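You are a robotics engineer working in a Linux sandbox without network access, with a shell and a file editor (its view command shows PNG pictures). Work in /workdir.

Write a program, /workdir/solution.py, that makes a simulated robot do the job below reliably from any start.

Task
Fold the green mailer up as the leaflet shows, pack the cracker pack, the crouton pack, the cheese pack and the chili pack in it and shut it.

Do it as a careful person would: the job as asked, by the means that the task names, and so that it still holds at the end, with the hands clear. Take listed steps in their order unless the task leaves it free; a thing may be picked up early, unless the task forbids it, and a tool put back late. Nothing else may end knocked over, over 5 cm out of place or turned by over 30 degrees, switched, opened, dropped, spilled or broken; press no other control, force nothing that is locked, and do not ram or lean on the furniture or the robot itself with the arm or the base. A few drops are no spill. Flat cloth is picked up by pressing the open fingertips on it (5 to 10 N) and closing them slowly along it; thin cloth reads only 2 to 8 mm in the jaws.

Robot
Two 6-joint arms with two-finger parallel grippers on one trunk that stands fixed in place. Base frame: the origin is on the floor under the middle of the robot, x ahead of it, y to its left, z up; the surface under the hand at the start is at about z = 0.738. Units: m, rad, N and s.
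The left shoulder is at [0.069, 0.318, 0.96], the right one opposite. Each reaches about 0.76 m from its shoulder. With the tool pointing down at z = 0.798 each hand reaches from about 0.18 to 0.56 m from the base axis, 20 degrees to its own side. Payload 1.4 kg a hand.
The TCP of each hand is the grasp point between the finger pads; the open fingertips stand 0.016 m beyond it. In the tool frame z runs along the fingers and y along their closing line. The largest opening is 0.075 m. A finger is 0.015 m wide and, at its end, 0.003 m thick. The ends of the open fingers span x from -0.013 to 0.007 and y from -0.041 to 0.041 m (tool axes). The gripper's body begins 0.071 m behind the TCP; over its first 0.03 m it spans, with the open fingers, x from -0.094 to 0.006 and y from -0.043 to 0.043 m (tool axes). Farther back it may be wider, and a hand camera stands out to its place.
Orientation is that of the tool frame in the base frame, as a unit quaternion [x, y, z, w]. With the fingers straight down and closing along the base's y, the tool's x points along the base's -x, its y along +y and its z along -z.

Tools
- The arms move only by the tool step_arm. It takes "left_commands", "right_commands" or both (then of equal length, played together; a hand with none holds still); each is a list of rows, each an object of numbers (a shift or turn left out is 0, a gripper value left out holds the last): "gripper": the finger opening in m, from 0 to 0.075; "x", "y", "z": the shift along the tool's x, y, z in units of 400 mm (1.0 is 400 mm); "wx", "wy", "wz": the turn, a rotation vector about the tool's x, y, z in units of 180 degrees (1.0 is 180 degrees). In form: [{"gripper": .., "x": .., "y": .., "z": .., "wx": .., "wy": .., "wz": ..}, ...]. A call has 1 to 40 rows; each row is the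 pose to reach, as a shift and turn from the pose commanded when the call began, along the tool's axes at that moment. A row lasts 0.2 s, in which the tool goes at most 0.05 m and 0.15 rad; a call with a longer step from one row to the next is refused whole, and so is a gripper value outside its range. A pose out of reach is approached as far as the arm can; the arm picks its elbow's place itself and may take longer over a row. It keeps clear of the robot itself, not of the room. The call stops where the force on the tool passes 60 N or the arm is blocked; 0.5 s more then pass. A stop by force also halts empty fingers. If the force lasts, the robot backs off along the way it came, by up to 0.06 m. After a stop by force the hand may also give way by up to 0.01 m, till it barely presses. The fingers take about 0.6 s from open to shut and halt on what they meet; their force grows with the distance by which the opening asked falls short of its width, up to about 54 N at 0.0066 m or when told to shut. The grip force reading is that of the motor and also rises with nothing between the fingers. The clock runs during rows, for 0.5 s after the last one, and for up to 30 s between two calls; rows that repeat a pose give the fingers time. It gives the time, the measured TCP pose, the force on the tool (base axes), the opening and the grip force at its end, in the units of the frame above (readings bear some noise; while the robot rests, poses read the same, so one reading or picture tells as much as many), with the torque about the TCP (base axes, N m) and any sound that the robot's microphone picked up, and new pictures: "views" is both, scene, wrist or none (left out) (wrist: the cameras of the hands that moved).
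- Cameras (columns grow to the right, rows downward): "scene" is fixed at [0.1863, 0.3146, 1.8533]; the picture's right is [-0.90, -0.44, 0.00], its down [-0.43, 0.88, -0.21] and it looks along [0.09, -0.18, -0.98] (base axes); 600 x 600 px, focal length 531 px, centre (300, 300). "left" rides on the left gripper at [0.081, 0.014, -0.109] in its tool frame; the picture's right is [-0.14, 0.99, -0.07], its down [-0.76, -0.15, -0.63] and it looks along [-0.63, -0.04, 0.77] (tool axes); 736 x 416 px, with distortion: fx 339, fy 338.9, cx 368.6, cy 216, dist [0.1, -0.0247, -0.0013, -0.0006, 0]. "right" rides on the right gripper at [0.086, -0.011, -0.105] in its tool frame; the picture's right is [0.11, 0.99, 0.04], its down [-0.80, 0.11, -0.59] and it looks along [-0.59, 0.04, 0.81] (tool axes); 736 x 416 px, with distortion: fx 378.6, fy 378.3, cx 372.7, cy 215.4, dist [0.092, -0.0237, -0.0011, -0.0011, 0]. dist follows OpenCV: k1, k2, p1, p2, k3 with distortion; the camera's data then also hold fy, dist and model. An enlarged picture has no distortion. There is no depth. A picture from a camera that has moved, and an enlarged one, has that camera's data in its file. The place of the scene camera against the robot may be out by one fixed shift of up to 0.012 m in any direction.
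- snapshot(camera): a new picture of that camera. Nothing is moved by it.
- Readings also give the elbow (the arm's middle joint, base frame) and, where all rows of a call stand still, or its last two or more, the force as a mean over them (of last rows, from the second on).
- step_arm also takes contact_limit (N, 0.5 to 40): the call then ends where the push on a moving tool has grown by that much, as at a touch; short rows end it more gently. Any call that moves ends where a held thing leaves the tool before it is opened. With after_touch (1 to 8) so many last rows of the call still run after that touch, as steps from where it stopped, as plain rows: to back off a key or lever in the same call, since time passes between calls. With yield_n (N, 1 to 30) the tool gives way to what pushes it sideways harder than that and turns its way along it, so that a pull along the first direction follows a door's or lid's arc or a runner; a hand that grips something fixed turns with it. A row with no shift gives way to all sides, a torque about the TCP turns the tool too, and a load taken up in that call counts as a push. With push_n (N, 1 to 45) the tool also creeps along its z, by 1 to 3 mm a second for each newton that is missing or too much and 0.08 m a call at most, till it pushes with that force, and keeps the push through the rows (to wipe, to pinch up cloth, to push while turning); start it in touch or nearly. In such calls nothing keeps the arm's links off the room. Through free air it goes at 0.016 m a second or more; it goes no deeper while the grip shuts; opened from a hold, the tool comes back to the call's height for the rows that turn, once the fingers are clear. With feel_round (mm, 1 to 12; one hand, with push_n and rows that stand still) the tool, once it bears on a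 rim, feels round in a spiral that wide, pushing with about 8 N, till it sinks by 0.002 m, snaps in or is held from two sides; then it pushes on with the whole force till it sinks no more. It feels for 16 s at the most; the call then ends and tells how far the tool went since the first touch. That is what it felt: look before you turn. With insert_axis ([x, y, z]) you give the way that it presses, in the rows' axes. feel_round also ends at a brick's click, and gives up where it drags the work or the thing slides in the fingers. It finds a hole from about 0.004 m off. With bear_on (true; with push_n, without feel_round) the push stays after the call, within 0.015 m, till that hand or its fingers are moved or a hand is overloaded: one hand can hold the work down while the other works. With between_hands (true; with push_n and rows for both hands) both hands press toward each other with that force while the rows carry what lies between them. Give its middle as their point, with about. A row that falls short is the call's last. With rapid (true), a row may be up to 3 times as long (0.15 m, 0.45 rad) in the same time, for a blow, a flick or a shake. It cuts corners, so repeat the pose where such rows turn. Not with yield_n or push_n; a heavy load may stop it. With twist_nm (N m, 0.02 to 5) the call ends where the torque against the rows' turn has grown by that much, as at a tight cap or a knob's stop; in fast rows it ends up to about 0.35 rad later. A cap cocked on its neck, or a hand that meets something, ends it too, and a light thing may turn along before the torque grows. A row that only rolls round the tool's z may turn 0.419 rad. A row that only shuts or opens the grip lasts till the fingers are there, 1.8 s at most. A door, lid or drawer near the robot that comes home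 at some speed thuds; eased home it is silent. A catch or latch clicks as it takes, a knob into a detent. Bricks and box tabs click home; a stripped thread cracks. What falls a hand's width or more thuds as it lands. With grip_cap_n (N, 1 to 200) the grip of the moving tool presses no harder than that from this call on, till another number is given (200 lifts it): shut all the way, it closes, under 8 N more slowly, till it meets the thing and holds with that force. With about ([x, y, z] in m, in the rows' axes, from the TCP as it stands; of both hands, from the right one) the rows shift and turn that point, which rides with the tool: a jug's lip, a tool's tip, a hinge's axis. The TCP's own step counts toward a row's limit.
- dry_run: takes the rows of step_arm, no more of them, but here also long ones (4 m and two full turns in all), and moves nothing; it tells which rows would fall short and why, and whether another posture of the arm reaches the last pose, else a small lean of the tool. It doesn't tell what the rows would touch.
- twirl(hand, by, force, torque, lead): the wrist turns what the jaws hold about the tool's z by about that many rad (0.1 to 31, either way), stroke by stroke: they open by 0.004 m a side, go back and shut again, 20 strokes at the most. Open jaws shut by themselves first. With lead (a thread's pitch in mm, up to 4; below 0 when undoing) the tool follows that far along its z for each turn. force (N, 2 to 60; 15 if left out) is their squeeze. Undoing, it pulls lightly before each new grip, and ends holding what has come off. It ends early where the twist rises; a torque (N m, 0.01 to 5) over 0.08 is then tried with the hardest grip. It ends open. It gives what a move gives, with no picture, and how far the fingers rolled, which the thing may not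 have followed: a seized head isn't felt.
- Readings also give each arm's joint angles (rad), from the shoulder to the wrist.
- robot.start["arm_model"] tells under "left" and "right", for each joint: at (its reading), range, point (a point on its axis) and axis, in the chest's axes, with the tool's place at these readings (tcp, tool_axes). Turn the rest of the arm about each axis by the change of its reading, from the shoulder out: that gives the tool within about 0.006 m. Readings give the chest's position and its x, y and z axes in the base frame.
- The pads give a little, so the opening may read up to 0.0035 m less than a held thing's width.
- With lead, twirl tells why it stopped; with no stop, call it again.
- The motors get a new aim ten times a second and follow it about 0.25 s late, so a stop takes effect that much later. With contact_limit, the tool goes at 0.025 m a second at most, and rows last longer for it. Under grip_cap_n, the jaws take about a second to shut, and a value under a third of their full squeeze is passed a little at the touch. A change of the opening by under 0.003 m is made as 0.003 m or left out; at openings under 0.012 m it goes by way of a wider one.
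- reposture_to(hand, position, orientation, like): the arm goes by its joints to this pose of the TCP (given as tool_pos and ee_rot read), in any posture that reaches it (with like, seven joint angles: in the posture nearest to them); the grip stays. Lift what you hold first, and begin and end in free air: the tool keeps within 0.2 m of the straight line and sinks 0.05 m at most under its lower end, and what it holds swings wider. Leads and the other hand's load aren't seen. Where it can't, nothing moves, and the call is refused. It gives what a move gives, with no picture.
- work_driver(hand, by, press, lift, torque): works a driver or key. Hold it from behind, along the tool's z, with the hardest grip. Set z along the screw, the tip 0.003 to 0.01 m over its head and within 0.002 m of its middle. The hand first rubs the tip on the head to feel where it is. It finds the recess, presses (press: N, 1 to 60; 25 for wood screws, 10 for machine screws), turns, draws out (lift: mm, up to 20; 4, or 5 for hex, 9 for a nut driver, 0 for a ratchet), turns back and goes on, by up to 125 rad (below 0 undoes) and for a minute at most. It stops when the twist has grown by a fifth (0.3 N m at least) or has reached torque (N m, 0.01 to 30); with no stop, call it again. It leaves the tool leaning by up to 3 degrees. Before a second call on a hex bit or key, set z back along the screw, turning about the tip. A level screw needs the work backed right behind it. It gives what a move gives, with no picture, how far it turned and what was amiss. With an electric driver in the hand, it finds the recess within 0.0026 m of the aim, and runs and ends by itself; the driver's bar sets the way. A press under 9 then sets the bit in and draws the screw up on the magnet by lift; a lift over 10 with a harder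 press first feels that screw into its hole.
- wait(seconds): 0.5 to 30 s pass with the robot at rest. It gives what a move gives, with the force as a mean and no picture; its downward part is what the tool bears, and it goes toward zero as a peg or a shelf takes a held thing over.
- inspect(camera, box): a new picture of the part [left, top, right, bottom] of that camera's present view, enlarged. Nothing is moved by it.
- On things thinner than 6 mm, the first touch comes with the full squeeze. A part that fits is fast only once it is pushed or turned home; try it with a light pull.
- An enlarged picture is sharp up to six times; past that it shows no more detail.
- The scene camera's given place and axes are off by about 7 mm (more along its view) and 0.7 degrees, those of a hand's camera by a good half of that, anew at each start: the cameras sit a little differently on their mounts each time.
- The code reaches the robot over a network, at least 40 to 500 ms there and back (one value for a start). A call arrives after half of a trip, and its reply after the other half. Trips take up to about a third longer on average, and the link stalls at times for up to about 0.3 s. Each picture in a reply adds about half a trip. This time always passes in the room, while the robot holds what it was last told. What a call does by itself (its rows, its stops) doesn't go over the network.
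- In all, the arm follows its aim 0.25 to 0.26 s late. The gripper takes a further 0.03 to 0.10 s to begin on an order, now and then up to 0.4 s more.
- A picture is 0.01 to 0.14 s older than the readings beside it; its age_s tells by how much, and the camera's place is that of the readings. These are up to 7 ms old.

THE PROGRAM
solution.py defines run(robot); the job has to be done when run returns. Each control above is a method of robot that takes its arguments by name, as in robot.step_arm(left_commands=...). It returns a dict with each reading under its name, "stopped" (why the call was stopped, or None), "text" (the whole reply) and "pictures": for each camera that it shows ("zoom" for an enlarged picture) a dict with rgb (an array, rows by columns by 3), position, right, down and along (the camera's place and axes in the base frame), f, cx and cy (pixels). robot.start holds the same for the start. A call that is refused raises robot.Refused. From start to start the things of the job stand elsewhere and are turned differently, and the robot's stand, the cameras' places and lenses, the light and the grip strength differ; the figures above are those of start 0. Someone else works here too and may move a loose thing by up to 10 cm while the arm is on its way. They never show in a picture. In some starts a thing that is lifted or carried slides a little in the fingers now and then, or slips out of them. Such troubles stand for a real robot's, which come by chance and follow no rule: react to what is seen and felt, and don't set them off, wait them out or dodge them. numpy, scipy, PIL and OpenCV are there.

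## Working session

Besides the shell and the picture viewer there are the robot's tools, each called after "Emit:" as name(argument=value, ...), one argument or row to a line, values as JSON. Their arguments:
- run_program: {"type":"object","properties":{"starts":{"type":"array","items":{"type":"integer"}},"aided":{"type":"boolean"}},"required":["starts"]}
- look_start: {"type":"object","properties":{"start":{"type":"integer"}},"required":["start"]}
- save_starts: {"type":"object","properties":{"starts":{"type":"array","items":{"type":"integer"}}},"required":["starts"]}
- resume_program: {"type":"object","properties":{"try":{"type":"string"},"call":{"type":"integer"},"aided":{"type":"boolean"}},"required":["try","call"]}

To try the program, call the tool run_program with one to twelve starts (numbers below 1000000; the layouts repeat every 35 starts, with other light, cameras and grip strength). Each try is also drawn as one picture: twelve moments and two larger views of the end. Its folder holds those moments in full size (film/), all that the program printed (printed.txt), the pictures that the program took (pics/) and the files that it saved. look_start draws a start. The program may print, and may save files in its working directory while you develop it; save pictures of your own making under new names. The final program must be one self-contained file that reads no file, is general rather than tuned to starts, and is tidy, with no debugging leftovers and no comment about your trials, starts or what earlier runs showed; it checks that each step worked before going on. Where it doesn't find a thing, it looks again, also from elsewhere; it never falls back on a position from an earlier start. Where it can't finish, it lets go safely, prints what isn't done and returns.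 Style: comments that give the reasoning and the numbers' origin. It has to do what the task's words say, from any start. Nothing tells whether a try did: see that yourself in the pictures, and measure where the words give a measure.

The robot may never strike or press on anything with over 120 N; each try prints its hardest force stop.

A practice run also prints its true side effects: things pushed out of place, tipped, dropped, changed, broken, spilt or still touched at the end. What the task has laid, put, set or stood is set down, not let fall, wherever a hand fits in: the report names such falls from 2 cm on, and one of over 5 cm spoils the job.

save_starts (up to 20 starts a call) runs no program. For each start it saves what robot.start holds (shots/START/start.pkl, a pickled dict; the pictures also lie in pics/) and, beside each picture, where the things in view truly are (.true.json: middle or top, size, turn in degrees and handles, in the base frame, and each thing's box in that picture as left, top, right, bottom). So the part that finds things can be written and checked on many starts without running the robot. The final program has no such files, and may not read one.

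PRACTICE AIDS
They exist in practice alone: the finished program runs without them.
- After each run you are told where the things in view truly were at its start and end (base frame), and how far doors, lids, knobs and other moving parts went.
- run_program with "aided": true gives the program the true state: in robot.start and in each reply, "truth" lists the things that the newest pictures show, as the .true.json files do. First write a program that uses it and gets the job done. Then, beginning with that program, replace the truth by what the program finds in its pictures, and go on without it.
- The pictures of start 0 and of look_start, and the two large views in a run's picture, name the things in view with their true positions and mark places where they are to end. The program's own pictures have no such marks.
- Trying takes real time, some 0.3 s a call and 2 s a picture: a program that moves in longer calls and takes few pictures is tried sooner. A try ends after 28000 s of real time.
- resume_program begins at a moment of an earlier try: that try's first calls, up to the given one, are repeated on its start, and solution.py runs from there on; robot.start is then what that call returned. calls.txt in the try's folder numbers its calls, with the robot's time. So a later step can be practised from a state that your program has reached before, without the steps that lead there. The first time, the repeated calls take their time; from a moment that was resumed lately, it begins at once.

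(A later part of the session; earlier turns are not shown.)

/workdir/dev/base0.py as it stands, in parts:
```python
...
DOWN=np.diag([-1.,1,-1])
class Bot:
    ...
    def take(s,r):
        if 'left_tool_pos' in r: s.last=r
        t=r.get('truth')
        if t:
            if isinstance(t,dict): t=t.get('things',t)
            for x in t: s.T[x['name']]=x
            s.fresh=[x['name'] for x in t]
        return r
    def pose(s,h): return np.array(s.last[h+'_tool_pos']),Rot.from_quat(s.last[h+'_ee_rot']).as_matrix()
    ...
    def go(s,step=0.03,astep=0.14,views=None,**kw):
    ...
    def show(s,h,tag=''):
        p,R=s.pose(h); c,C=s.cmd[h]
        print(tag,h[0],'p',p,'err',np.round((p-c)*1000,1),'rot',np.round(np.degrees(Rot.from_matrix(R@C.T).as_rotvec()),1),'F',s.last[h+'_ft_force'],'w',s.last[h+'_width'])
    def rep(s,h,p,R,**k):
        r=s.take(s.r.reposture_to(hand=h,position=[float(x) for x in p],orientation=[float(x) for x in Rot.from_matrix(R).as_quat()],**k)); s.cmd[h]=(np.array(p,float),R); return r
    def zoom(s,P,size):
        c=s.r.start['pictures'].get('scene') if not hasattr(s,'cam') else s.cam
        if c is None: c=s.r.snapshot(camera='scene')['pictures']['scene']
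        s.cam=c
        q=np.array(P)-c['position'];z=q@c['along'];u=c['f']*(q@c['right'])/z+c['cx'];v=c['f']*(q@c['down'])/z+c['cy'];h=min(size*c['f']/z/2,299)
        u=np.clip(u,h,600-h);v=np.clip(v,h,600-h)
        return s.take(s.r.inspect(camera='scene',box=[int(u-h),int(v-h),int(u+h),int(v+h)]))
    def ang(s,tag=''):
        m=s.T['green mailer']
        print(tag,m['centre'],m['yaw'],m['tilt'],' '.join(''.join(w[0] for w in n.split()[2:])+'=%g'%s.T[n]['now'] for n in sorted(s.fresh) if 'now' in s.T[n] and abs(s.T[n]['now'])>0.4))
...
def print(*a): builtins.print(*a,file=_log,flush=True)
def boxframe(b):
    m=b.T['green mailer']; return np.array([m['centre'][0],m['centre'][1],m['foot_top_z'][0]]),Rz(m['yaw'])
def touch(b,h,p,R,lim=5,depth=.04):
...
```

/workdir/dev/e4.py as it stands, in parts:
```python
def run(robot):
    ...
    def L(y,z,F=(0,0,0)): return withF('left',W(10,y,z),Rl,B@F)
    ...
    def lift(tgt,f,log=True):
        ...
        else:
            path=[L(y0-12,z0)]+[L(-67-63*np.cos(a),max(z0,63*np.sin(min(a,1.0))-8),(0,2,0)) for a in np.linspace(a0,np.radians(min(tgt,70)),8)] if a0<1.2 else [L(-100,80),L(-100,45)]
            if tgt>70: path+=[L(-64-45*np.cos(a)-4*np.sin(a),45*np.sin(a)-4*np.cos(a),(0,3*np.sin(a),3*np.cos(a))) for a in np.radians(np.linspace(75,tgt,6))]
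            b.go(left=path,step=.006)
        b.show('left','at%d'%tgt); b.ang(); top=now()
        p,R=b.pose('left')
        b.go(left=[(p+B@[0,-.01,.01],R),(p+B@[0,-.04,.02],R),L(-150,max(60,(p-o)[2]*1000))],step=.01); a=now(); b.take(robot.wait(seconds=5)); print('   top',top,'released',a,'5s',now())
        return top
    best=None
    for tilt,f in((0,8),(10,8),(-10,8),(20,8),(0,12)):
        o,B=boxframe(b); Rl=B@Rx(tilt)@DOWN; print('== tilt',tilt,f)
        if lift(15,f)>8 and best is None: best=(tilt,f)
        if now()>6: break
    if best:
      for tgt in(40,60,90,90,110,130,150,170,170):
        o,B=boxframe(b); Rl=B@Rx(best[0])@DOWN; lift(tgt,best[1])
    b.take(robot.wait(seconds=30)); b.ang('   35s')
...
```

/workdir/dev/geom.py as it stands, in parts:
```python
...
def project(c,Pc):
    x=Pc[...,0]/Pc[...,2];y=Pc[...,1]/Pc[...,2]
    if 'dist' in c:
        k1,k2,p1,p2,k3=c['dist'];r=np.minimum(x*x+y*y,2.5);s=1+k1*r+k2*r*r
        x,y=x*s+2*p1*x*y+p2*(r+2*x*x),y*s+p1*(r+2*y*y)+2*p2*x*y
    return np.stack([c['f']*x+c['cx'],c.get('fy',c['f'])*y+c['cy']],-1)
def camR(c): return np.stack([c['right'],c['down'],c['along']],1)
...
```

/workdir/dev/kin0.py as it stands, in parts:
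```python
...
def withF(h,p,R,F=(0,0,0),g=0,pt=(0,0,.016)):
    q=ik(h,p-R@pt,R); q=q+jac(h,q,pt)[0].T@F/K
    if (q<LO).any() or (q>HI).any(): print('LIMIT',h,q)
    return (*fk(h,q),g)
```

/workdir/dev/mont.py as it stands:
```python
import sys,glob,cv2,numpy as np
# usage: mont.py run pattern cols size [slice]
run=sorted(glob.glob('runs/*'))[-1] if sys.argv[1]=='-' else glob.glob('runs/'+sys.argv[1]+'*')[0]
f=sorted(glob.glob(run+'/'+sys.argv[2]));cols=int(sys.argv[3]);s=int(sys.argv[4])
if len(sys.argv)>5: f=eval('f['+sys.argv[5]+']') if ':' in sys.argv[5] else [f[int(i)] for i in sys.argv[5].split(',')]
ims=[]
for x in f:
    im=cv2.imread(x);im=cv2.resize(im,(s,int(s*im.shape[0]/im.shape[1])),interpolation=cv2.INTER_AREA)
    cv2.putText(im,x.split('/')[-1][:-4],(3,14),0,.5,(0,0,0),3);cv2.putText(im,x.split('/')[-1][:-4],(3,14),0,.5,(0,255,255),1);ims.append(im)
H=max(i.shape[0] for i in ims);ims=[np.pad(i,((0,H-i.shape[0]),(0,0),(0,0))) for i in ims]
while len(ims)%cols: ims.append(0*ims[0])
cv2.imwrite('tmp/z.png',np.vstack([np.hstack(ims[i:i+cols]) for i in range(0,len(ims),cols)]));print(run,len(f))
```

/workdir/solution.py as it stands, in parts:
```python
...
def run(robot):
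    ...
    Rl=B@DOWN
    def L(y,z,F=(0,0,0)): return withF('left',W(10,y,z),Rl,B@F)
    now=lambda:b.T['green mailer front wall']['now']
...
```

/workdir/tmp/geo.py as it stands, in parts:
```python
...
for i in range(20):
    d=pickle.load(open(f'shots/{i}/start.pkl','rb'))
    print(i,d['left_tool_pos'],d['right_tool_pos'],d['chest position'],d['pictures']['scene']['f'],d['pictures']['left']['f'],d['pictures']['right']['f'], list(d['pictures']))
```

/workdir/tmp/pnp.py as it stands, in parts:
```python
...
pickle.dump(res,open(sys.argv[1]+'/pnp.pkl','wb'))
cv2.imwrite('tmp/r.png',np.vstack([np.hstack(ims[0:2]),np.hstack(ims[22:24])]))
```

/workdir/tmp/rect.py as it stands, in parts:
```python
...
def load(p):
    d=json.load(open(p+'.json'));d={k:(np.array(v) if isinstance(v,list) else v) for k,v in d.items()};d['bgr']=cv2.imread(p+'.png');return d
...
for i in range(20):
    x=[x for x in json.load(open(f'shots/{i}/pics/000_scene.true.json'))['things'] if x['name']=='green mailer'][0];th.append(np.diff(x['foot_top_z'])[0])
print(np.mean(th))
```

Emit:
run_program(
  starts=[19],
  aided=true,
)

```text
start 19: the program ran to its end; ended at 319 s after 95 calls; force stops 0; side effects: tb box is still touched; picture: runs/012_start19/film.png
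truly, at the start (base frame, m): green mailer middle [0.423, 0.088, 0.738], turned -97.0 degrees; cracker pack middle [0.495, 0.449, 0.745], turned -127.0 degrees; green mailer inside top [0.427, 0.087, 0.74], turned -97.0 degrees; crouton pack middle [0.757, 0.303, 0.745], turned -55.0 degrees; cheese pack middle [0.506, -0.262, 0.745], turned -1.0 degrees; chili pack middle [0.355, -0.306, 0.745], turned 150.0 degrees; green mailer right front ear middle [0.313, -0.028, 0.738], turned to -0.0 degrees (shut 90.0, open 0.0); green mailer right inner wall middle [0.396, -0.115, 0.738], turned to 0.0 degrees (shut 90.0, open 0.0); green mailer right wall top middle [0.401, -0.081, 0.738], turned to 0.0 degrees (shut 90.0, open 0.0); green mailer right outer wall middle [0.405, -0.046, 0.738], turned to 0.0 degrees (shut 90.0, open 0.0); green mailer front wall middle [0.328, 0.1, 0.738], turned to 0.0 degrees (shut 90.0, open 0.0); green mailer left front ear middle [0.346, 0.227, 0.738], turned to -0.0 degrees (shut 90.0, open 0.0); green mailer right back ear middle [0.5, -0.052, 0.738], turned to 0.0 degrees (shut 90.0, open 0.0); green mailer left outer wall middle [0.44, 0.222, 0.738], turned to 0.0 degrees (shut 90.0, open 0.0); green mailer left wall top middle [0.445, 0.256, 0.738], turned to 0.0 degrees (shut 90.0, open 0.0); green mailer left inner wall middle [0.449, 0.29, 0.738], turned to 0.0 degrees (shut 90.0, open 0.0)
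truly, at the end (base frame, m): green mailer middle [0.424, 0.088, 0.738], turned -97.0 degrees; cracker pack middle [0.495, 0.449, 0.745], turned -127.0 degrees; green mailer inside top [0.428, 0.088, 0.74], turned -97.0 degrees; crouton pack middle [0.757, 0.303, 0.745], turned -55.0 degrees; cheese pack middle [0.506, -0.262, 0.745], turned -1.0 degrees; chili pack middle [0.355, -0.306, 0.745], turned 150.0 degrees; green mailer back wall middle [0.519, 0.076, 0.738], turned to 0.0 degrees (shut 90.0, open 0.0); green mailer front wall middle [0.355, 0.097, 0.769], turned to 80.6 degrees (shut 90.0, open 0.0); green mailer right outer wall middle [0.407, -0.046, 0.738], turned to 0.0 degrees (shut 90.0, open 0.0); green mailer right back ear middle [0.501, -0.051, 0.738], turned to 0.0 degrees (shut 90.0, open 0.0); green mailer right front ear middle [0.339, -0.03, 0.768], turned to -1.0 degrees (shut 90.0, open 0.0); green mailer right wall top middle [0.402, -0.08, 0.738], turned to 0.0 degrees (shut 90.0, open 0.0); green mailer lid middle [0.612, 0.064, 0.738], turned to -0.0 degrees (shut 90.0, open 0.0); green mailer left outer wall middle [0.441, 0.222, 0.738], turned to 0.0 degrees (shut 90.0, open 0.0); green mailer left back ear middle [0.534, 0.204, 0.738], turned to 0.0 degrees (shut 90.0, open 0.0); green mailer left front ear middle [0.372, 0.225, 0.768], turned to -1.0 degrees (shut 90.0, open 0.0)
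truly, parts that move: green mailer right front ear turns from 90 (shut) to 0 (open) degrees: -0 at the start, -8.7 to -0 on the way, -1 at the end; green mailer right inner wall turns from 90 (shut) to 0 (open) degrees: 0 at the start, 0 to 0 on the way, 0 at the end; green mailer right wall top turns from 90 (shut) to 0 (open) degrees: 0 at the start, 0 to 0 on the way, 0 at the end; green mailer right outer wall turns from 90 (shut) to 0 (open) degrees: 0 at the start, 0 to 0 on the way, 0 at the end; green mailer front wall turns from 90 (shut) to 0 (open) degrees: 0 at the start, 0 to 139.5 on the way, 80.6 at the end; green mailer left front ear turns from 90 (shut) to 0 (open) degrees: -0 at the start, -8.7 to -0 on the way, -1 at the end; green mailer right back ear turns from 90 (shut) to 0 (open) degrees: 0 at the start, 0 to 0 on the way, 0 at the end; green mailer left outer wall turns from 90 (shut) to 0 (open) degrees: 0 at the start, 0 to 0 on the way, 0 at the end
```

```bash
cd /workdir && cat $(ls -d runs/* | tail -1)/log.txt; python3 dev/mont.py - 'pics/*zoom.png' 4 400
```

```text
 r p [0.453  0.0569 0.7443] err [40.4 48.  82.9] rot [14.2 -6.7  1.2] F [-3.1, -2.6, 17.8] w 0.0
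== tilt 0 8
at edge l p [0.2927 0.0909 0.7532] err [-50.   21.   -9.5] rot [ 4.6 10.7  0.6] F [-8.2, -0.9, 4.1] w 0.0
[(2.4, -8.6, 0.2), (4.6, -6.2, -1.4), (6.7, -7.3, -2.2), (10.5, -7.7, -3.9)]
at15 l p [0.2944 0.0906 0.7654] err [-54.1  21.4 -19.2] rot [ 4.3 11.9  0.5] F [-7.5, 1.7, -3.9] w 0.0
 [0.423, 0.088, 0.738] -97.0 0 fw=10.5
   top 10.5 released -0.0 5s -0.0
== tilt 10 8
at edge l p [0.2816 0.0955 0.751 ] err [-50.9  23.8 -15.7] rot [ 4.6 11.1  0.1] F [-10.0, 1.3, 2.1] w 0.0
[(-0.0, -8.6, -6.6), (-0.0, -8.1, -7.3), (-0.0, -7.1, -7.4), (-0.0, 0.8, -0.3)]
at15 l p [0.3355 0.0674 0.7891] err [-4.6 -2.4 -0.4] rot [-0.7  1.7 -0. ] F [0.8, -0.3, -0.3] w 0.0
 [0.423, 0.088, 0.738] -97.0 0 
   top -0.0 released -0.0 5s -0.0
== tilt -10 8
at edge l p [0.2952 0.0919 0.7538] err [-55.3  22.2  -2.2] rot [ 4.9 11.7  1.2] F [-8.4, 1.4, 4.2] w 0.0
[(1.9, -7.6, -2.3), (3.3, -7.7, -0.6), (6.5, -7.5, -1.2), (8.7, -7.7, -1.1)]
at15 l p [0.2966 0.0919 0.7638] err [-57.4  21.7 -13.6] rot [ 4.7 12.5  1.4] F [-7.6, 1.0, -1.1] w 0.0
 [0.423, 0.088, 0.738] -97.0 0 fw=8.7
   top 8.7 released 0.0 5s 0.0
== tilt 20 8
at edge l p [0.2793 0.0974 0.7485] err [-41.9  22.6 -19.1] rot [ 4.2  9.8 -0.4] F [-9.6, 2.2, 0.4] w 0.0
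[(0.0, -7.7, -4.9), (0.0, -7.0, -8.1), (0.0, -6.5, -7.9), (0.0, 0.7, 0.8)]
at15 l p [0.3287 0.0696 0.7923] err [-1.1 -2.5  0.9] rot [-0.8  1.2 -0.4] F [0.6, -0.5, 0.8] w 0.0
 [0.423, 0.088, 0.738] -97.0 0 
   top 0.0 released 0.0 5s 0.0
== tilt 0 12
at edge l p [0.2942 0.0911 0.7539] err [-74.5  32.3 -20.5] rot [ 6.5 16.4  0.4] F [-12.4, 0.6, 4.2] w 0.0
[(2.2, -10.1, -0.9), (4.2, -11.3, -3.1), (6.0, -11.7, -2.6), (8.6, -10.2, -1.3)]
at15 l p [0.2955 0.0912 0.7639] err [-76.7  32.  -30.2] rot [ 6.  17.2  0.4] F [-10.0, 2.2, -1.3] w 0.0
 [0.423, 0.088, 0.738] -97.0 0 fw=8.6
   top 8.6 released 0.0 5s 0.0
at edge l p [0.2929 0.091  0.7531] err [-49.8  21.1  -9.6] rot [ 4.2 10.4  0.4] F [-7.3, 1.3, 2.4] w 0.0
[(3.0, -7.3, -1.0), (5.0, -8.5, -1.4), (7.7, -8.8, -0.9), (11.3, -8.0, -2.1), (13.1, -8.6, -2.8), (20.0, -6.8, -4.0), (5.6, 0.7, -0.2)]
at40 l p [0.3411 0.0755 0.7922] err [-10.8   3.1  -7.6] rot [1.1 3.1 0.1] F [0.6, -0.9, -0.2] w 0.0
 [0.423, 0.088, 0.738] -97.0 0 fw=5.6
   top 5.6 released 5.6 5s 5.6
at edge l p [0.2929 0.0923 0.7527] err [-50.1  22.4 -10. ] rot [ 4.4 10.7  0.5] F [-9.2, 2.1, 2.8] w 0.0
[(9.0, -8.2, 1.3), (10.5, -6.0, -1.6), (13.5, -8.4, 0.6), (17.2, -7.3, -0.9), (21.7, -8.5, -1.2), (27.9, -6.4, -2.1), (35.7, -7.4, -1.3), (44.7, -6.2, 0.8), (51.5, -7.9, 0.1)]
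at60 l p [0.3157 0.0897 0.7974] err [-39.6  13.3  -7.3] rot [2.8 8.3 0.6] F [-7.6, 2.8, 0.1] w 0.0
 [0.424, 0.088, 0.738] -97.0 0 fw=51.5
   top 51.5 released 23.1 5s 23.1
at90 l p [0.3372 0.0875 0.8084] err [-38.5   8.8   5.5] rot [2.  8.2 1. ] F [-6.4, -0.1, 6.9] w 0.0
 [0.424, 0.088, 0.738] -97.0 0 fw=73.3
   top 73.3 released 35.7 5s 35.7
at90 l p [0.3535 0.0856 0.8103] err [-22.2   6.9   7.4] rot [1.3 4.5 0.6] F [-4.7, 2.5, 3.7] w 0.0
 [0.424, 0.088, 0.738] -97.0 0 fw=90.1
   top 90.1 released 44.4 5s 44.4
at110 l p [0.3722 0.0825 0.8022] err [-16.7   4.7   3.4] rot [1.6 3.  0.4] F [-5.2, 1.6, 1.5] w 0.0
 [0.424, 0.088, 0.738] -97.0 0 fw=111.1
   top 111.1 released 56.0 5s 56.0
at130 l p [0.3857 0.0812 0.7949] err [-12.7   3.4   5.9] rot [0.9 2.2 0.3] F [-3.3, 0.4, 2.5] w 0.0
 [0.424, 0.088, 0.738] -97.0 0 fw=128
   top 128.0 released 65.6 5s 65.6
   > the left forearm leant on something, up to 8 N
at150 l p [0.3907 0.0804 0.7899] err [-12.2   1.7  15.3] rot [0.5 1.9 0.3] F [-5.1, 0.7, 4.7] w 0.0
 [0.424, 0.088, 0.738] -97.0 0 fw=135.5 lfe=-1.6 rfe=-1.6
   top 135.5 released 72.9 5s 72.9
   > the left forearm leant on something, up to 9 N
at170 l p [0.3914 0.0792 0.7851] err [-10.4  -1.3  27.3] rot [-0.4  1.6  0.2] F [-5.7, 1.1, 10.1] w 0.0
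 [0.424, 0.088, 0.738] -97.0 0 fw=139.5 lfe=-8.7 rfe=-8.7
   > the left forearm leant on something, up to 4 N
   top 139.5 released 78.4 5s 78.4
   > the left forearm leant on something, up to 10 N
at170 l p [0.3912 0.0793 0.7854] err [-10.6  -1.2  27.6] rot [-0.1  1.1  0.2] F [-3.6, 0.4, 9.7] w 0.0
 [0.424, 0.088, 0.738] -97.0 0 fw=139.3 lfe=-8.1 rfe=-8.1
   > the left forearm leant on something, up to 7 N
   top 139.3 released 80.6 5s 80.6
   35s [0.424, 0.088, 0.738] -97.0 0 fw=80.6 lfe=-1 rfe=-1
 [0.424, 0.088, 0.738] -97.0 0 fw=80.6 lfe=-1 rfe=-1
runs/012_start19 1
```

```bash
cd /workdir
python3 - <<'EOF'
s=open('/workdir/dev/e4.py').read()
s=s[:s.index("    best=None")]+'''
    lift(60,8)
    def face(a,r=48,f=3): a=np.radians(a); return L(-64-r*np.cos(a)-4*np.sin(a),r*np.sin(a)-3*np.cos(a),(0,f*np.sin(a),f*np.cos(a)))
    def rel(tag):
        top=now(); b.go(left=[L(-80,70),L(-140,60)],step=.01); print(tag,'top',top,'rest',now())
    for w in(1,30):
        b.go(left=[L(-140,12),L(-110,25),face(75),face(95)],step=.006); b.take(robot.wait(seconds=w)); rel('hold %d'%w)
    out=[]
    b.go(left=[L(-130,35)])
    for y in(-115,-105,-95,-85,-75,-65,-55,-65,-75,-85,-95,-105,-115):
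        b.go(left=[L(y,35)]*6); e=B.T@(b.pose('left')[0]-b.cmd['left'][0])*1000; out.append((now(),round(e[1],1),round((B.T@b.last['left_ft_force'])[1],1)))
    print(np.array(out).T)
    b.go(left=[face(75),face(95),face(115),face(125)],step=.006)
    def down(a,f=7): a=np.radians(a); return L(-64-48*np.cos(a)-4*np.sin(a),48*np.sin(a)-3*np.cos(a),(0,1,-f))
    b.go(left=[down(128)]); b.go(right=[withF('right',W(10,40,20),Rr),withF('right',W(120,60,60),Rr)]); b.ang('free')
    b.go(right=[withF('right',W(85,40,20),Rr),withF('right',W(85,40,3),Rr,(0,0,-3)),withF('right',W(85,40,3),Rr,(0,0,-14))])
    for a in(135,145,155,165,180):
        o,B=boxframe(b); Rl=B@DOWN
        if a>135: b.go(left=[L(-100,48),face(90),face(110),face(125)],step=.006)
        b.go(left=[down(x) for x in np.linspace(130,a,4)],step=.004); b.ang(); b.show('left'); rel('over %d'%a); b.ang()
    b.take(robot.wait(seconds=30)); b.ang('   30s')
    for a in(70,50,30):
        o,B=boxframe(b); Rl=B@DOWN; t=np.radians(a)
        b.go(left=[L(-100,80),L(-15,80),L(-15,45),L(-55,45),L(-60-48*np.cos(t),48*np.sin(t),(0,-3*np.sin(t),-3*np.cos(t)))],step=.01); top=now()
        b.go(left=[L(-50,55),L(-30,80)],step=.01); print('reverse',top,'rest',now())
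    b.zoom(W(0,-60,30),.3); b.ang()
'''
open('/workdir/dev/e6.py','w').write(s)
EOF
cat dev/base0.py dev/kin0.py dev/e6.py > solution.py
```

```text
(no output)
```

Emit:
run_program(
  starts=[19],
  aided=true,
)

```text
start 19: the program ran to its end; ended at 240 s after 60 calls; force stops 0; side effects: tb box is still touched; picture: runs/013_start19/film.png
truly, at the start (base frame, m): green mailer middle [0.423, 0.088, 0.738], turned -97.0 degrees; cracker pack middle [0.495, 0.449, 0.745], turned -127.0 degrees; green mailer inside top [0.427, 0.087, 0.74], turned -97.0 degrees; crouton pack middle [0.757, 0.303, 0.745], turned -55.0 degrees; cheese pack middle [0.506, -0.262, 0.745], turned -1.0 degrees; chili pack middle [0.355, -0.306, 0.745], turned 150.0 degrees; green mailer right front ear middle [0.313, -0.028, 0.738], turned to -0.0 degrees (shut 90.0, open 0.0); green mailer right inner wall middle [0.396, -0.115, 0.738], turned to 0.0 degrees (shut 90.0, open 0.0); green mailer right wall top middle [0.401, -0.081, 0.738], turned to 0.0 degrees (shut 90.0, open 0.0); green mailer right outer wall middle [0.405, -0.046, 0.738], turned to 0.0 degrees (shut 90.0, open 0.0); green mailer front wall middle [0.328, 0.1, 0.738], turned to 0.0 degrees (shut 90.0, open 0.0); green mailer left front ear middle [0.346, 0.227, 0.738], turned to -0.0 degrees (shut 90.0, open 0.0); green mailer right back ear middle [0.5, -0.052, 0.738], turned to 0.0 degrees (shut 90.0, open 0.0); green mailer left outer wall middle [0.44, 0.222, 0.738], turned to 0.0 degrees (shut 90.0, open 0.0); green mailer left wall top middle [0.445, 0.256, 0.738], turned to 0.0 degrees (shut 90.0, open 0.0); green mailer left inner wall middle [0.449, 0.29, 0.738],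 turned to 0.0 degrees (shut 90.0, open 0.0)
truly, at the end (base frame, m): green mailer middle [0.423, 0.088, 0.738], turned -97.0 degrees; cracker pack middle [0.495, 0.449, 0.745], turned -127.0 degrees; green mailer inside top [0.427, 0.087, 0.74], turned -97.0 degrees; crouton pack middle [0.757, 0.303, 0.745], turned -55.0 degrees; cheese pack middle [0.506, -0.262, 0.745], turned -1.0 degrees; chili pack middle [0.355, -0.306, 0.745], turned 150.0 degrees; green mailer back wall middle [0.518, 0.076, 0.738], turned to 0.0 degrees (shut 90.0, open 0.0); green mailer right outer wall middle [0.406, -0.046, 0.738], turned to 0.0 degrees (shut 90.0, open 0.0); green mailer right back ear middle [0.5, -0.052, 0.738], turned to 0.0 degrees (shut 90.0, open 0.0); green mailer front wall middle [0.329, 0.1, 0.74], turned to 3.8 degrees (shut 90.0, open 0.0); green mailer right wall top middle [0.401, -0.08, 0.738], turned to -0.0 degrees (shut 90.0, open 0.0); green mailer lid middle [0.611, 0.064, 0.738], turned to -0.0 degrees (shut 90.0, open 0.0); green mailer left outer wall middle [0.44, 0.222, 0.738], turned to 0.0 degrees (shut 90.0, open 0.0); green mailer right front ear middle [0.313, -0.027, 0.74], turned to -0.0 degrees (shut 90.0, open 0.0); green mailer left back ear middle [0.533, 0.203, 0.738], turned to 0.0 degrees (shut 90.0, open 0.0); green mailer right inner wall middle [0.397, -0.115, 0.738], turned to 0.0 degrees (shut 90.0, open 0.0)
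truly, parts that move: green mailer right front ear turns from 90 (shut) to 0 (open) degrees: -0 at the start, -0 to -0 on the way, -0 at the end; green mailer right inner wall turns from 90 (shut) to 0 (open) degrees: 0 at the start, 0 to 0 on the way, 0 at the end; green mailer right wall top turns from 90 (shut) to 0 (open) degrees: 0 at the start, 0 to 0 on the way, -0 at the end; green mailer right outer wall turns from 90 (shut) to 0 (open) degrees: 0 at the start, 0 to 0 on the way, 0 at the end; green mailer front wall turns from 90 (shut) to 0 (open) degrees: 0 at the start, 0 to 20 on the way, 3.8 at the end; green mailer left front ear turns from 90 (shut) to 0 (open) degrees: -0 at the start, -0 to -0 on the way, -0 at the end; green mailer right back ear turns from 90 (shut) to 0 (open) degrees: 0 at the start, 0 to 0 on the way, 0 at the end; green mailer left outer wall turns from 90 (shut) to 0 (open) degrees: 0 at the start, 0 to 0 on the way, 0 at the end
```

```bash
cd /workdir && cat $(ls -d runs/* | tail -1)/log.txt
```

```text
 r p [0.4525 0.0571 0.7446] err [39.9 48.2 83.2] rot [14.3 -6.9  1.4] F [-1.2, -1.8, 17.1] w 0.0
at edge l p [0.2925 0.0911 0.7535] err [-50.2  21.2  -9.2] rot [ 4.7 10.6  0.5] F [-7.7, 0.1, 3.6] w 0.0
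[(2.3, -7.5, -0.6), (4.3, -8.6, -1.2), (6.4, -7.6, -2.5), (10.3, -7.8, -2.8), (14.1, -8.8, -4.0), (20.0, -7.6, -3.0), (3.7, -0.1, -0.6), (3.7, -0.3, -0.3), (3.7, -3.2, -0.2)]
at60 l p [0.3546 0.0752 0.8072] err [-0.7 -1.2  2.5] rot [-0.2 -0.4  0.2] F [-3.0, 1.9, -0.2] w 0.0
 [0.423, 0.088, 0.738] -97.0 0 fw=3.7
   top 3.7 released 3.7 5s 3.7
hold 1 top 3.7 rest 3.7
hold 30 top 3.7 rest 3.8
[[ 3.8  3.8  3.8  3.8  3.8  3.8  3.8  3.8  3.8  3.8  3.8  3.8  3.8]
 [ 0.1 -0.  -0.1  0.7  0.6  0.8  0.  -1.7  0.   1.3  0.8  0.1  1.7]
 [ 0.4 -0.6 -1.2 -0.4 -0.9 -0.4 -1.2  2.   0.6  1.1  0.7  0.8  0.5]]
   > right hand out of reach, approached as far as the arm can: row 3 (row 3: the arm would meet the other arm; sho
free [0.423, 0.088, 0.738] -97.0 0 fw=3.8
   > right hand out of reach, approached as far as the arm can: row 1 (row 1: the arm would meet the other arm; sho
   > left hand out of reach, approached as far as the arm can: row 2 (row 2: the arm would meet the other arm; shor
 [0.423, 0.088, 0.738] -97.0 0 fw=3.8
 l p [0.3855 0.0822 0.7816] err [-0.9 -0.   8.8] rot [-0.8 -1.   0.1] F [-0.7, 1.3, 1.0] w 0.0
over 135 top 3.8 rest 3.8
 [0.423, 0.088, 0.738] -97.0 0 fw=3.8
   > left hand out of reach, approached as far as the arm can: row 9 (row 9: the arm would meet the other arm; shor
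 [0.423, 0.088, 0.738] -97.0 0 fw=3.8
 l p [0.3788 0.0848 0.7811] err [-13.2   3.2  14.7] rot [ 0.2  0.1 -0.1] F [-2.5, 1.8, -0.2] w 0.0
over 145 top 3.8 rest 3.8
 [0.423, 0.088, 0.738] -97.0 0 fw=3.8
   > left hand out of reach, approached as far as the arm can: row 12 (row 12: the arm would meet the other arm; sh
 [0.423, 0.088, 0.738] -97.0 0 fw=3.8
 l p [0.3803 0.0855 0.778 ] err [-16.2   4.3  18.8] rot [-0.  -0.2  0. ] F [-0.9, -0.8, 0.0] w 0.0
over 155 top 3.8 rest 3.8
 [0.423, 0.088, 0.738] -97.0 0 fw=3.8
   > left hand out of reach, approached as far as the arm can: row 13 (row 13: the arm would meet the other arm; sh
 [0.423, 0.088, 0.738] -97.0 0 fw=3.8
 l p [0.379  0.0847 0.7795] err [-20.8   3.8  28.1] rot [ 0.1 -0.1 -0. ] F [-2.4, 0.8, 0.0] w 0.0
over 165 top 3.8 rest 3.8
 [0.423, 0.088, 0.738] -97.0 0 fw=3.8
   > left hand out of reach, approached as far as the arm can: row 17 (row 17: the arm would meet the other arm; sh
 [0.423, 0.088, 0.738] -97.0 0 fw=3.8
 l p [0.3798 0.0849 0.7789] err [-22.3   4.1  39.8] rot [ 0.1 -0.4 -0. ] F [-1.7, 1.0, 1.2] w 0.0
over 180 top 3.8 rest 3.8
 [0.423, 0.088, 0.738] -97.0 0 fw=3.8
   30s [0.423, 0.088, 0.738] -97.0 0 fw=3.8
reverse 3.8 rest 3.8
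reverse 3.8 rest 3.8
reverse 3.8 rest 3.8
 [0.423, 0.088, 0.738] -97.0 0 fw=3.8
```

```bash
cd /workdir && python3 - <<'EOF'
s=open('/workdir/dev/e6.py').read()
s=s.replace("    lift(60,8)\n","""    for k in range(3):
        if lift(60,8)>40: break
    b.go(right=[withF('right',W(10,40,3),Rr),withF('right',W(20,40,30),Rr),withF('right',W(85,20,30),Rr),withF('right',W(85,20,3),Rr,(0,0,-3)),withF('right',W(85,20,3),Rr,(0,0,-16))])
""").replace("b.go(left=[down(128)]); b.go(right=[withF('right',W(10,40,20),Rr),withF('right',W(120,60,60),Rr)]); b.ang('free')","b.go(left=[down(128)])").replace("    b.go(right=[withF('right',W(85,40,20),Rr),withF('right',W(85,40,3),Rr,(0,0,-3)),withF('right',W(85,40,3),Rr,(0,0,-14))])\n","").replace("W(10,y,z)","W(XX,y,z)").replace("    Rl=B@DOWN\n    def L","    Rl=B@DOWN;XX=10\n    def L").replace("    def face(","    XX=-25\n    def face(")
open('/workdir/dev/e6.py','w').write(s)
EOF
cat dev/base0.py dev/kin0.py dev/e6.py > solution.py
```

```text
(no output)
```

Emit:
run_program(
  starts=[19],
  aided=true,
)

```text
start 19: the program ran to its end; ended at 270 s after 72 calls; force stops 0; side effects: tb box is still touched; picture: runs/014_start19/film.png
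truly, at the start (base frame, m): green mailer middle [0.423, 0.088, 0.738], turned -97.0 degrees; cracker pack middle [0.495, 0.449, 0.745], turned -127.0 degrees; green mailer inside top [0.427, 0.087, 0.74], turned -97.0 degrees; crouton pack middle [0.757, 0.303, 0.745], turned -55.0 degrees; cheese pack middle [0.506, -0.262, 0.745], turned -1.0 degrees; chili pack middle [0.355, -0.306, 0.745], turned 150.0 degrees; green mailer right front ear middle [0.313, -0.028, 0.738], turned to -0.0 degrees (shut 90.0, open 0.0); green mailer right inner wall middle [0.396, -0.115, 0.738], turned to 0.0 degrees (shut 90.0, open 0.0); green mailer right wall top middle [0.401, -0.081, 0.738], turned to 0.0 degrees (shut 90.0, open 0.0); green mailer right outer wall middle [0.405, -0.046, 0.738], turned to 0.0 degrees (shut 90.0, open 0.0); green mailer front wall middle [0.328, 0.1, 0.738], turned to 0.0 degrees (shut 90.0, open 0.0); green mailer left front ear middle [0.346, 0.227, 0.738], turned to -0.0 degrees (shut 90.0, open 0.0); green mailer right back ear middle [0.5, -0.052, 0.738], turned to 0.0 degrees (shut 90.0, open 0.0); green mailer left outer wall middle [0.44, 0.222, 0.738], turned to 0.0 degrees (shut 90.0, open 0.0); green mailer left wall top middle [0.445, 0.256, 0.738], turned to 0.0 degrees (shut 90.0, open 0.0); green mailer left inner wall middle [0.449, 0.29, 0.738], turned to 0.0 degrees (shut 90.0, open 0.0)
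truly, at the end (base frame, m): green mailer middle [0.424, 0.088, 0.738], turned -98.0 degrees; cracker pack middle [0.495, 0.449, 0.745], turned -127.0 degrees; green mailer inside top [0.428, 0.088, 0.74], turned -98.0 degrees; crouton pack middle [0.757, 0.303, 0.745], turned -55.0 degrees; cheese pack middle [0.506, -0.262, 0.745], turned -1.0 degrees; chili pack middle [0.355, -0.306, 0.745], turned 150.0 degrees; green mailer right outer wall middle [0.406, -0.045, 0.738], turned to 0.0 degrees (shut 90.0, open 0.0); green mailer right wall top middle [0.401, -0.08, 0.738], turned to -0.0 degrees (shut 90.0, open 0.0); green mailer front wall middle [0.355, 0.098, 0.769], turned to 78.4 degrees (shut 90.0, open 0.0); green mailer right back ear middle [0.5, -0.052, 0.738], turned to 0.0 degrees (shut 90.0, open 0.0); green mailer right front ear middle [0.326, -0.025, 0.766], turned to -24.7 degrees (shut 90.0, open 0.0); green mailer right inner wall middle [0.397, -0.114, 0.738], turned to -0.0 degrees (shut 90.0, open 0.0); green mailer back wall middle [0.519, 0.075, 0.738], turned to 0.0 degrees (shut 90.0, open 0.0); green mailer left front ear middle [0.361, 0.224, 0.766], turned to -24.4 degrees (shut 90.0, open 0.0); green mailer left outer wall middle [0.443, 0.222, 0.738], turned to 0.0 degrees (shut 90.0, open 0.0); green mailer right lid wing middle [0.598, -0.052, 0.738], turned to 0.0 degrees (shut 90.0, open 0.0)
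truly, parts that move: green mailer right front ear turns from 90 (shut) to 0 (open) degrees: -0 at the start, -38.9 to -0 on the way, -24.7 at the end; green mailer right inner wall turns from 90 (shut) to 0 (open) degrees: 0 at the start, 0 to 0 on the way, -0 at the end; green mailer right wall top turns from 90 (shut) to 0 (open) degrees: 0 at the start, 0 to 0 on the way, -0 at the end; green mailer right outer wall turns from 90 (shut) to 0 (open) degrees: 0 at the start, 0 to 0 on the way, 0 at the end; green mailer front wall turns from 90 (shut) to 0 (open) degrees: 0 at the start, 0 to 150.1 on the way, 78.4 at the end; green mailer left front ear turns from 90 (shut) to 0 (open) degrees: -0 at the start, -38.9 to -0 on the way, -24.4 at the end; green mailer right back ear turns from 90 (shut) to 0 (open) degrees: 0 at the start, 0 to 0 on the way, 0 at the end; green mailer left outer wall turns from 90 (shut) to 0 (open) degrees: 0 at the start, 0 to 0 on the way, 0 at the end
```

```bash
cd /workdir && cat $(ls -d runs/* | tail -1)/log.txt
```

```text
 r p [0.453  0.0569 0.7443] err [40.4 48.  82.9] rot [14.2 -6.7  1.2] F [-3.1, -2.6, 17.8] w 0.0
at edge l p [0.2928 0.0913 0.7533] err [-49.9  21.4  -9.4] rot [ 4.4 11.   0.6] F [-8.2, -0.4, 4.4] w 0.0
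[(2.6, -5.8, -1.8), (4.8, -6.2, -2.1), (7.0, -7.2, -2.2), (10.2, -7.2, -1.6), (14.4, -7.5, -3.8), (4.0, -1.6, -2.1), (3.1, -0.8, -0.2), (3.1, -0.6, -0.1), (3.1, -1.2, 0.3)]
at60 l p [0.3556 0.0753 0.8082] err [ 0.3 -1.1  3.5] rot [-0.1 -0.6 -0.1] F [-1.2, 0.3, 0.3] w 0.0
 [0.423, 0.088, 0.738] -97.0 0 fw=3.1
   top 3.1 released 3.1 5s 3.1
at edge l p [0.2927 0.0915 0.753 ] err [-50.1  21.6  -9.7] rot [ 4.7 10.9  0.6] F [-8.5, 0.7, 1.9] w 0.0
[(6.9, -8.1, -0.1), (8.3, -7.7, 0.4), (10.3, -7.1, -1.4), (13.0, -7.9, -1.3), (16.9, -7.5, -2.0), (23.0, -8.0, -2.1), (31.3, -6.8, -2.0), (40.1, -7.3, -0.2), (48.9, -4.9, -1.0)]
at60 l p [0.3141 0.0895 0.7986] err [-41.2  13.1  -6.1] rot [2.8 9.  0.9] F [-5.1, -1.6, -1.0] w 0.0
 [0.423, 0.088, 0.738] -97.0 0 fw=48.9
   top 48.9 released 21.2 5s 21.2
hold 1 top 67.2 rest 34.7
hold 30 top 95.8 rest 55.7
[[ 55.7  55.7  59.   64.6  72.5  82.6  92.8  88.9  80.4  73.1  64.5  57.1  55.7]
 [  1.7  -1.2  -7.8 -12.2 -14.9 -14.6 -13.5  -9.8  -9.   -7.1  -4.6  -0.6  -0.5]
 [ -0.   -1.2  -2.1  -3.9  -4.   -2.7  -2.1  -1.   -0.4  -0.2   1.3   0.5   0.8]]
 [0.424, 0.088, 0.738] -98.0 0 fw=132
 l p [0.3858 0.1165 0.7838] err [-6.  -0.1  9.9] rot [0.6 0.8 0.3] F [-3.3, -0.5, 4.4] w 0.0
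over 135 top 132.0 rest 71.6
 [0.424, 0.088, 0.738] -98.0 0 fw=71.6
 [0.424, 0.088, 0.738] -98.0 0 fw=136.8 lfe=-3.9 rfe=-3.9
 l p [0.391  0.1161 0.7839] err [-6.4  0.2 16.4] rot [0.8 0.4 0.1] F [-3.8, 0.3, 6.4] w 0.0
over 145 top 136.8 rest 77.7
 [0.424, 0.088, 0.738] -98.0 0 fw=77.7 lfe=-1.1 rfe=-1.1
 [0.425, 0.088, 0.738] -98.0 0 fw=139.8 lfe=-9.7 rfe=-9.7
 l p [0.3926 0.1155 0.7817] err [-9.3  0.1 21.4] rot [1.3 0.7 0.3] F [-5.9, 0.5, 9.9] w 0.0
over 155 top 139.8 rest 80.4
 [0.425, 0.088, 0.738] -98.0 0 fw=80.4 lfe=-0.9 rfe=-0.9
 [0.425, 0.088, 0.738] -98.0 0 fw=145 lfe=-22.5 rfe=-22.5
 l p [0.3994 0.1139 0.7815] err [-6.7 -1.1 29.1] rot [1.  0.  0.4] F [-4.1, 0.7, 12.7] w 0.0
over 165 top 145.0 rest 83.6
 [0.425, 0.088, 0.738] -98.0 0 fw=83.6 lfe=-8.1 rfe=-8.1
 [0.425, 0.088, 0.738] -98.0 0 fw=150.1 lfe=-38.9 rfe=-38.9
 l p [0.4018 0.1136 0.7772] err [-6.7 -1.2 37.1] rot [1.6 0.7 0.6] F [-4.5, 0.7, 15.4] w 0.0
over 180 top 150.1 rest 87.7
 [0.425, 0.088, 0.738] -98.0 0 fw=87.7 lfe=-24.9 rfe=-24.9
   30s [0.425, 0.088, 0.738] -98.0 0 fw=87.7 lfe=-24.9 rfe=-24.9
reverse 77.2 rest 78.5
reverse 74.6 rest 78.5
reverse 77.1 rest 78.4
 [0.424, 0.088, 0.738] -98.0 0 fw=78.4 lfe=-24.4 rfe=-24.7
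```

```bash
cd /workdir
cat > tmp/rect2.py <<'EOF'
import sys,pickle,json;sys.path.insert(0,'dev')
from geom import *
out=[]
for i in range(20):
    c=pickle.load(open(f'shots/{i}/start.pkl','rb'))['pictures']['scene']
    m=json.load(open(f'shots/{i}/pics/000_scene.true.json'))['things'][0]
    s=400
    Y,X=np.meshgrid(.6-np.arange(400)/s,.95-np.arange(340)/s)
    P=np.stack([X,Y,0*X+m['foot_top_z'][0]],-1)
    uv=project(c,(P-c['position'])@camR(c)).astype(np.float32)
    im=cv2.remap(c['rgb'][...,::-1],uv[...,0],uv[...,1],cv2.INTER_LINEAR)
    for x in(.2,.3,.7,.8): cv2.line(im,(0,int((.95-x)*s)),(400,int((.95-x)*s)),(255,255,0),1);cv2.putText(im,str(x),(0,int((.95-x)*s)),0,.4,(0,255,255))
    cv2.line(im,(240,0),(240,400),(255,255,0),1);cv2.putText(im,str(i),(360,20),0,.7,(0,255,255),2)
    out.append(im)
cv2.imwrite('tmp/r.png',np.vstack([np.hstack(out[k:k+5]) for k in range(0,20,5)]))
EOF
python3 tmp/rect2.py
```

```text
(no output)
```

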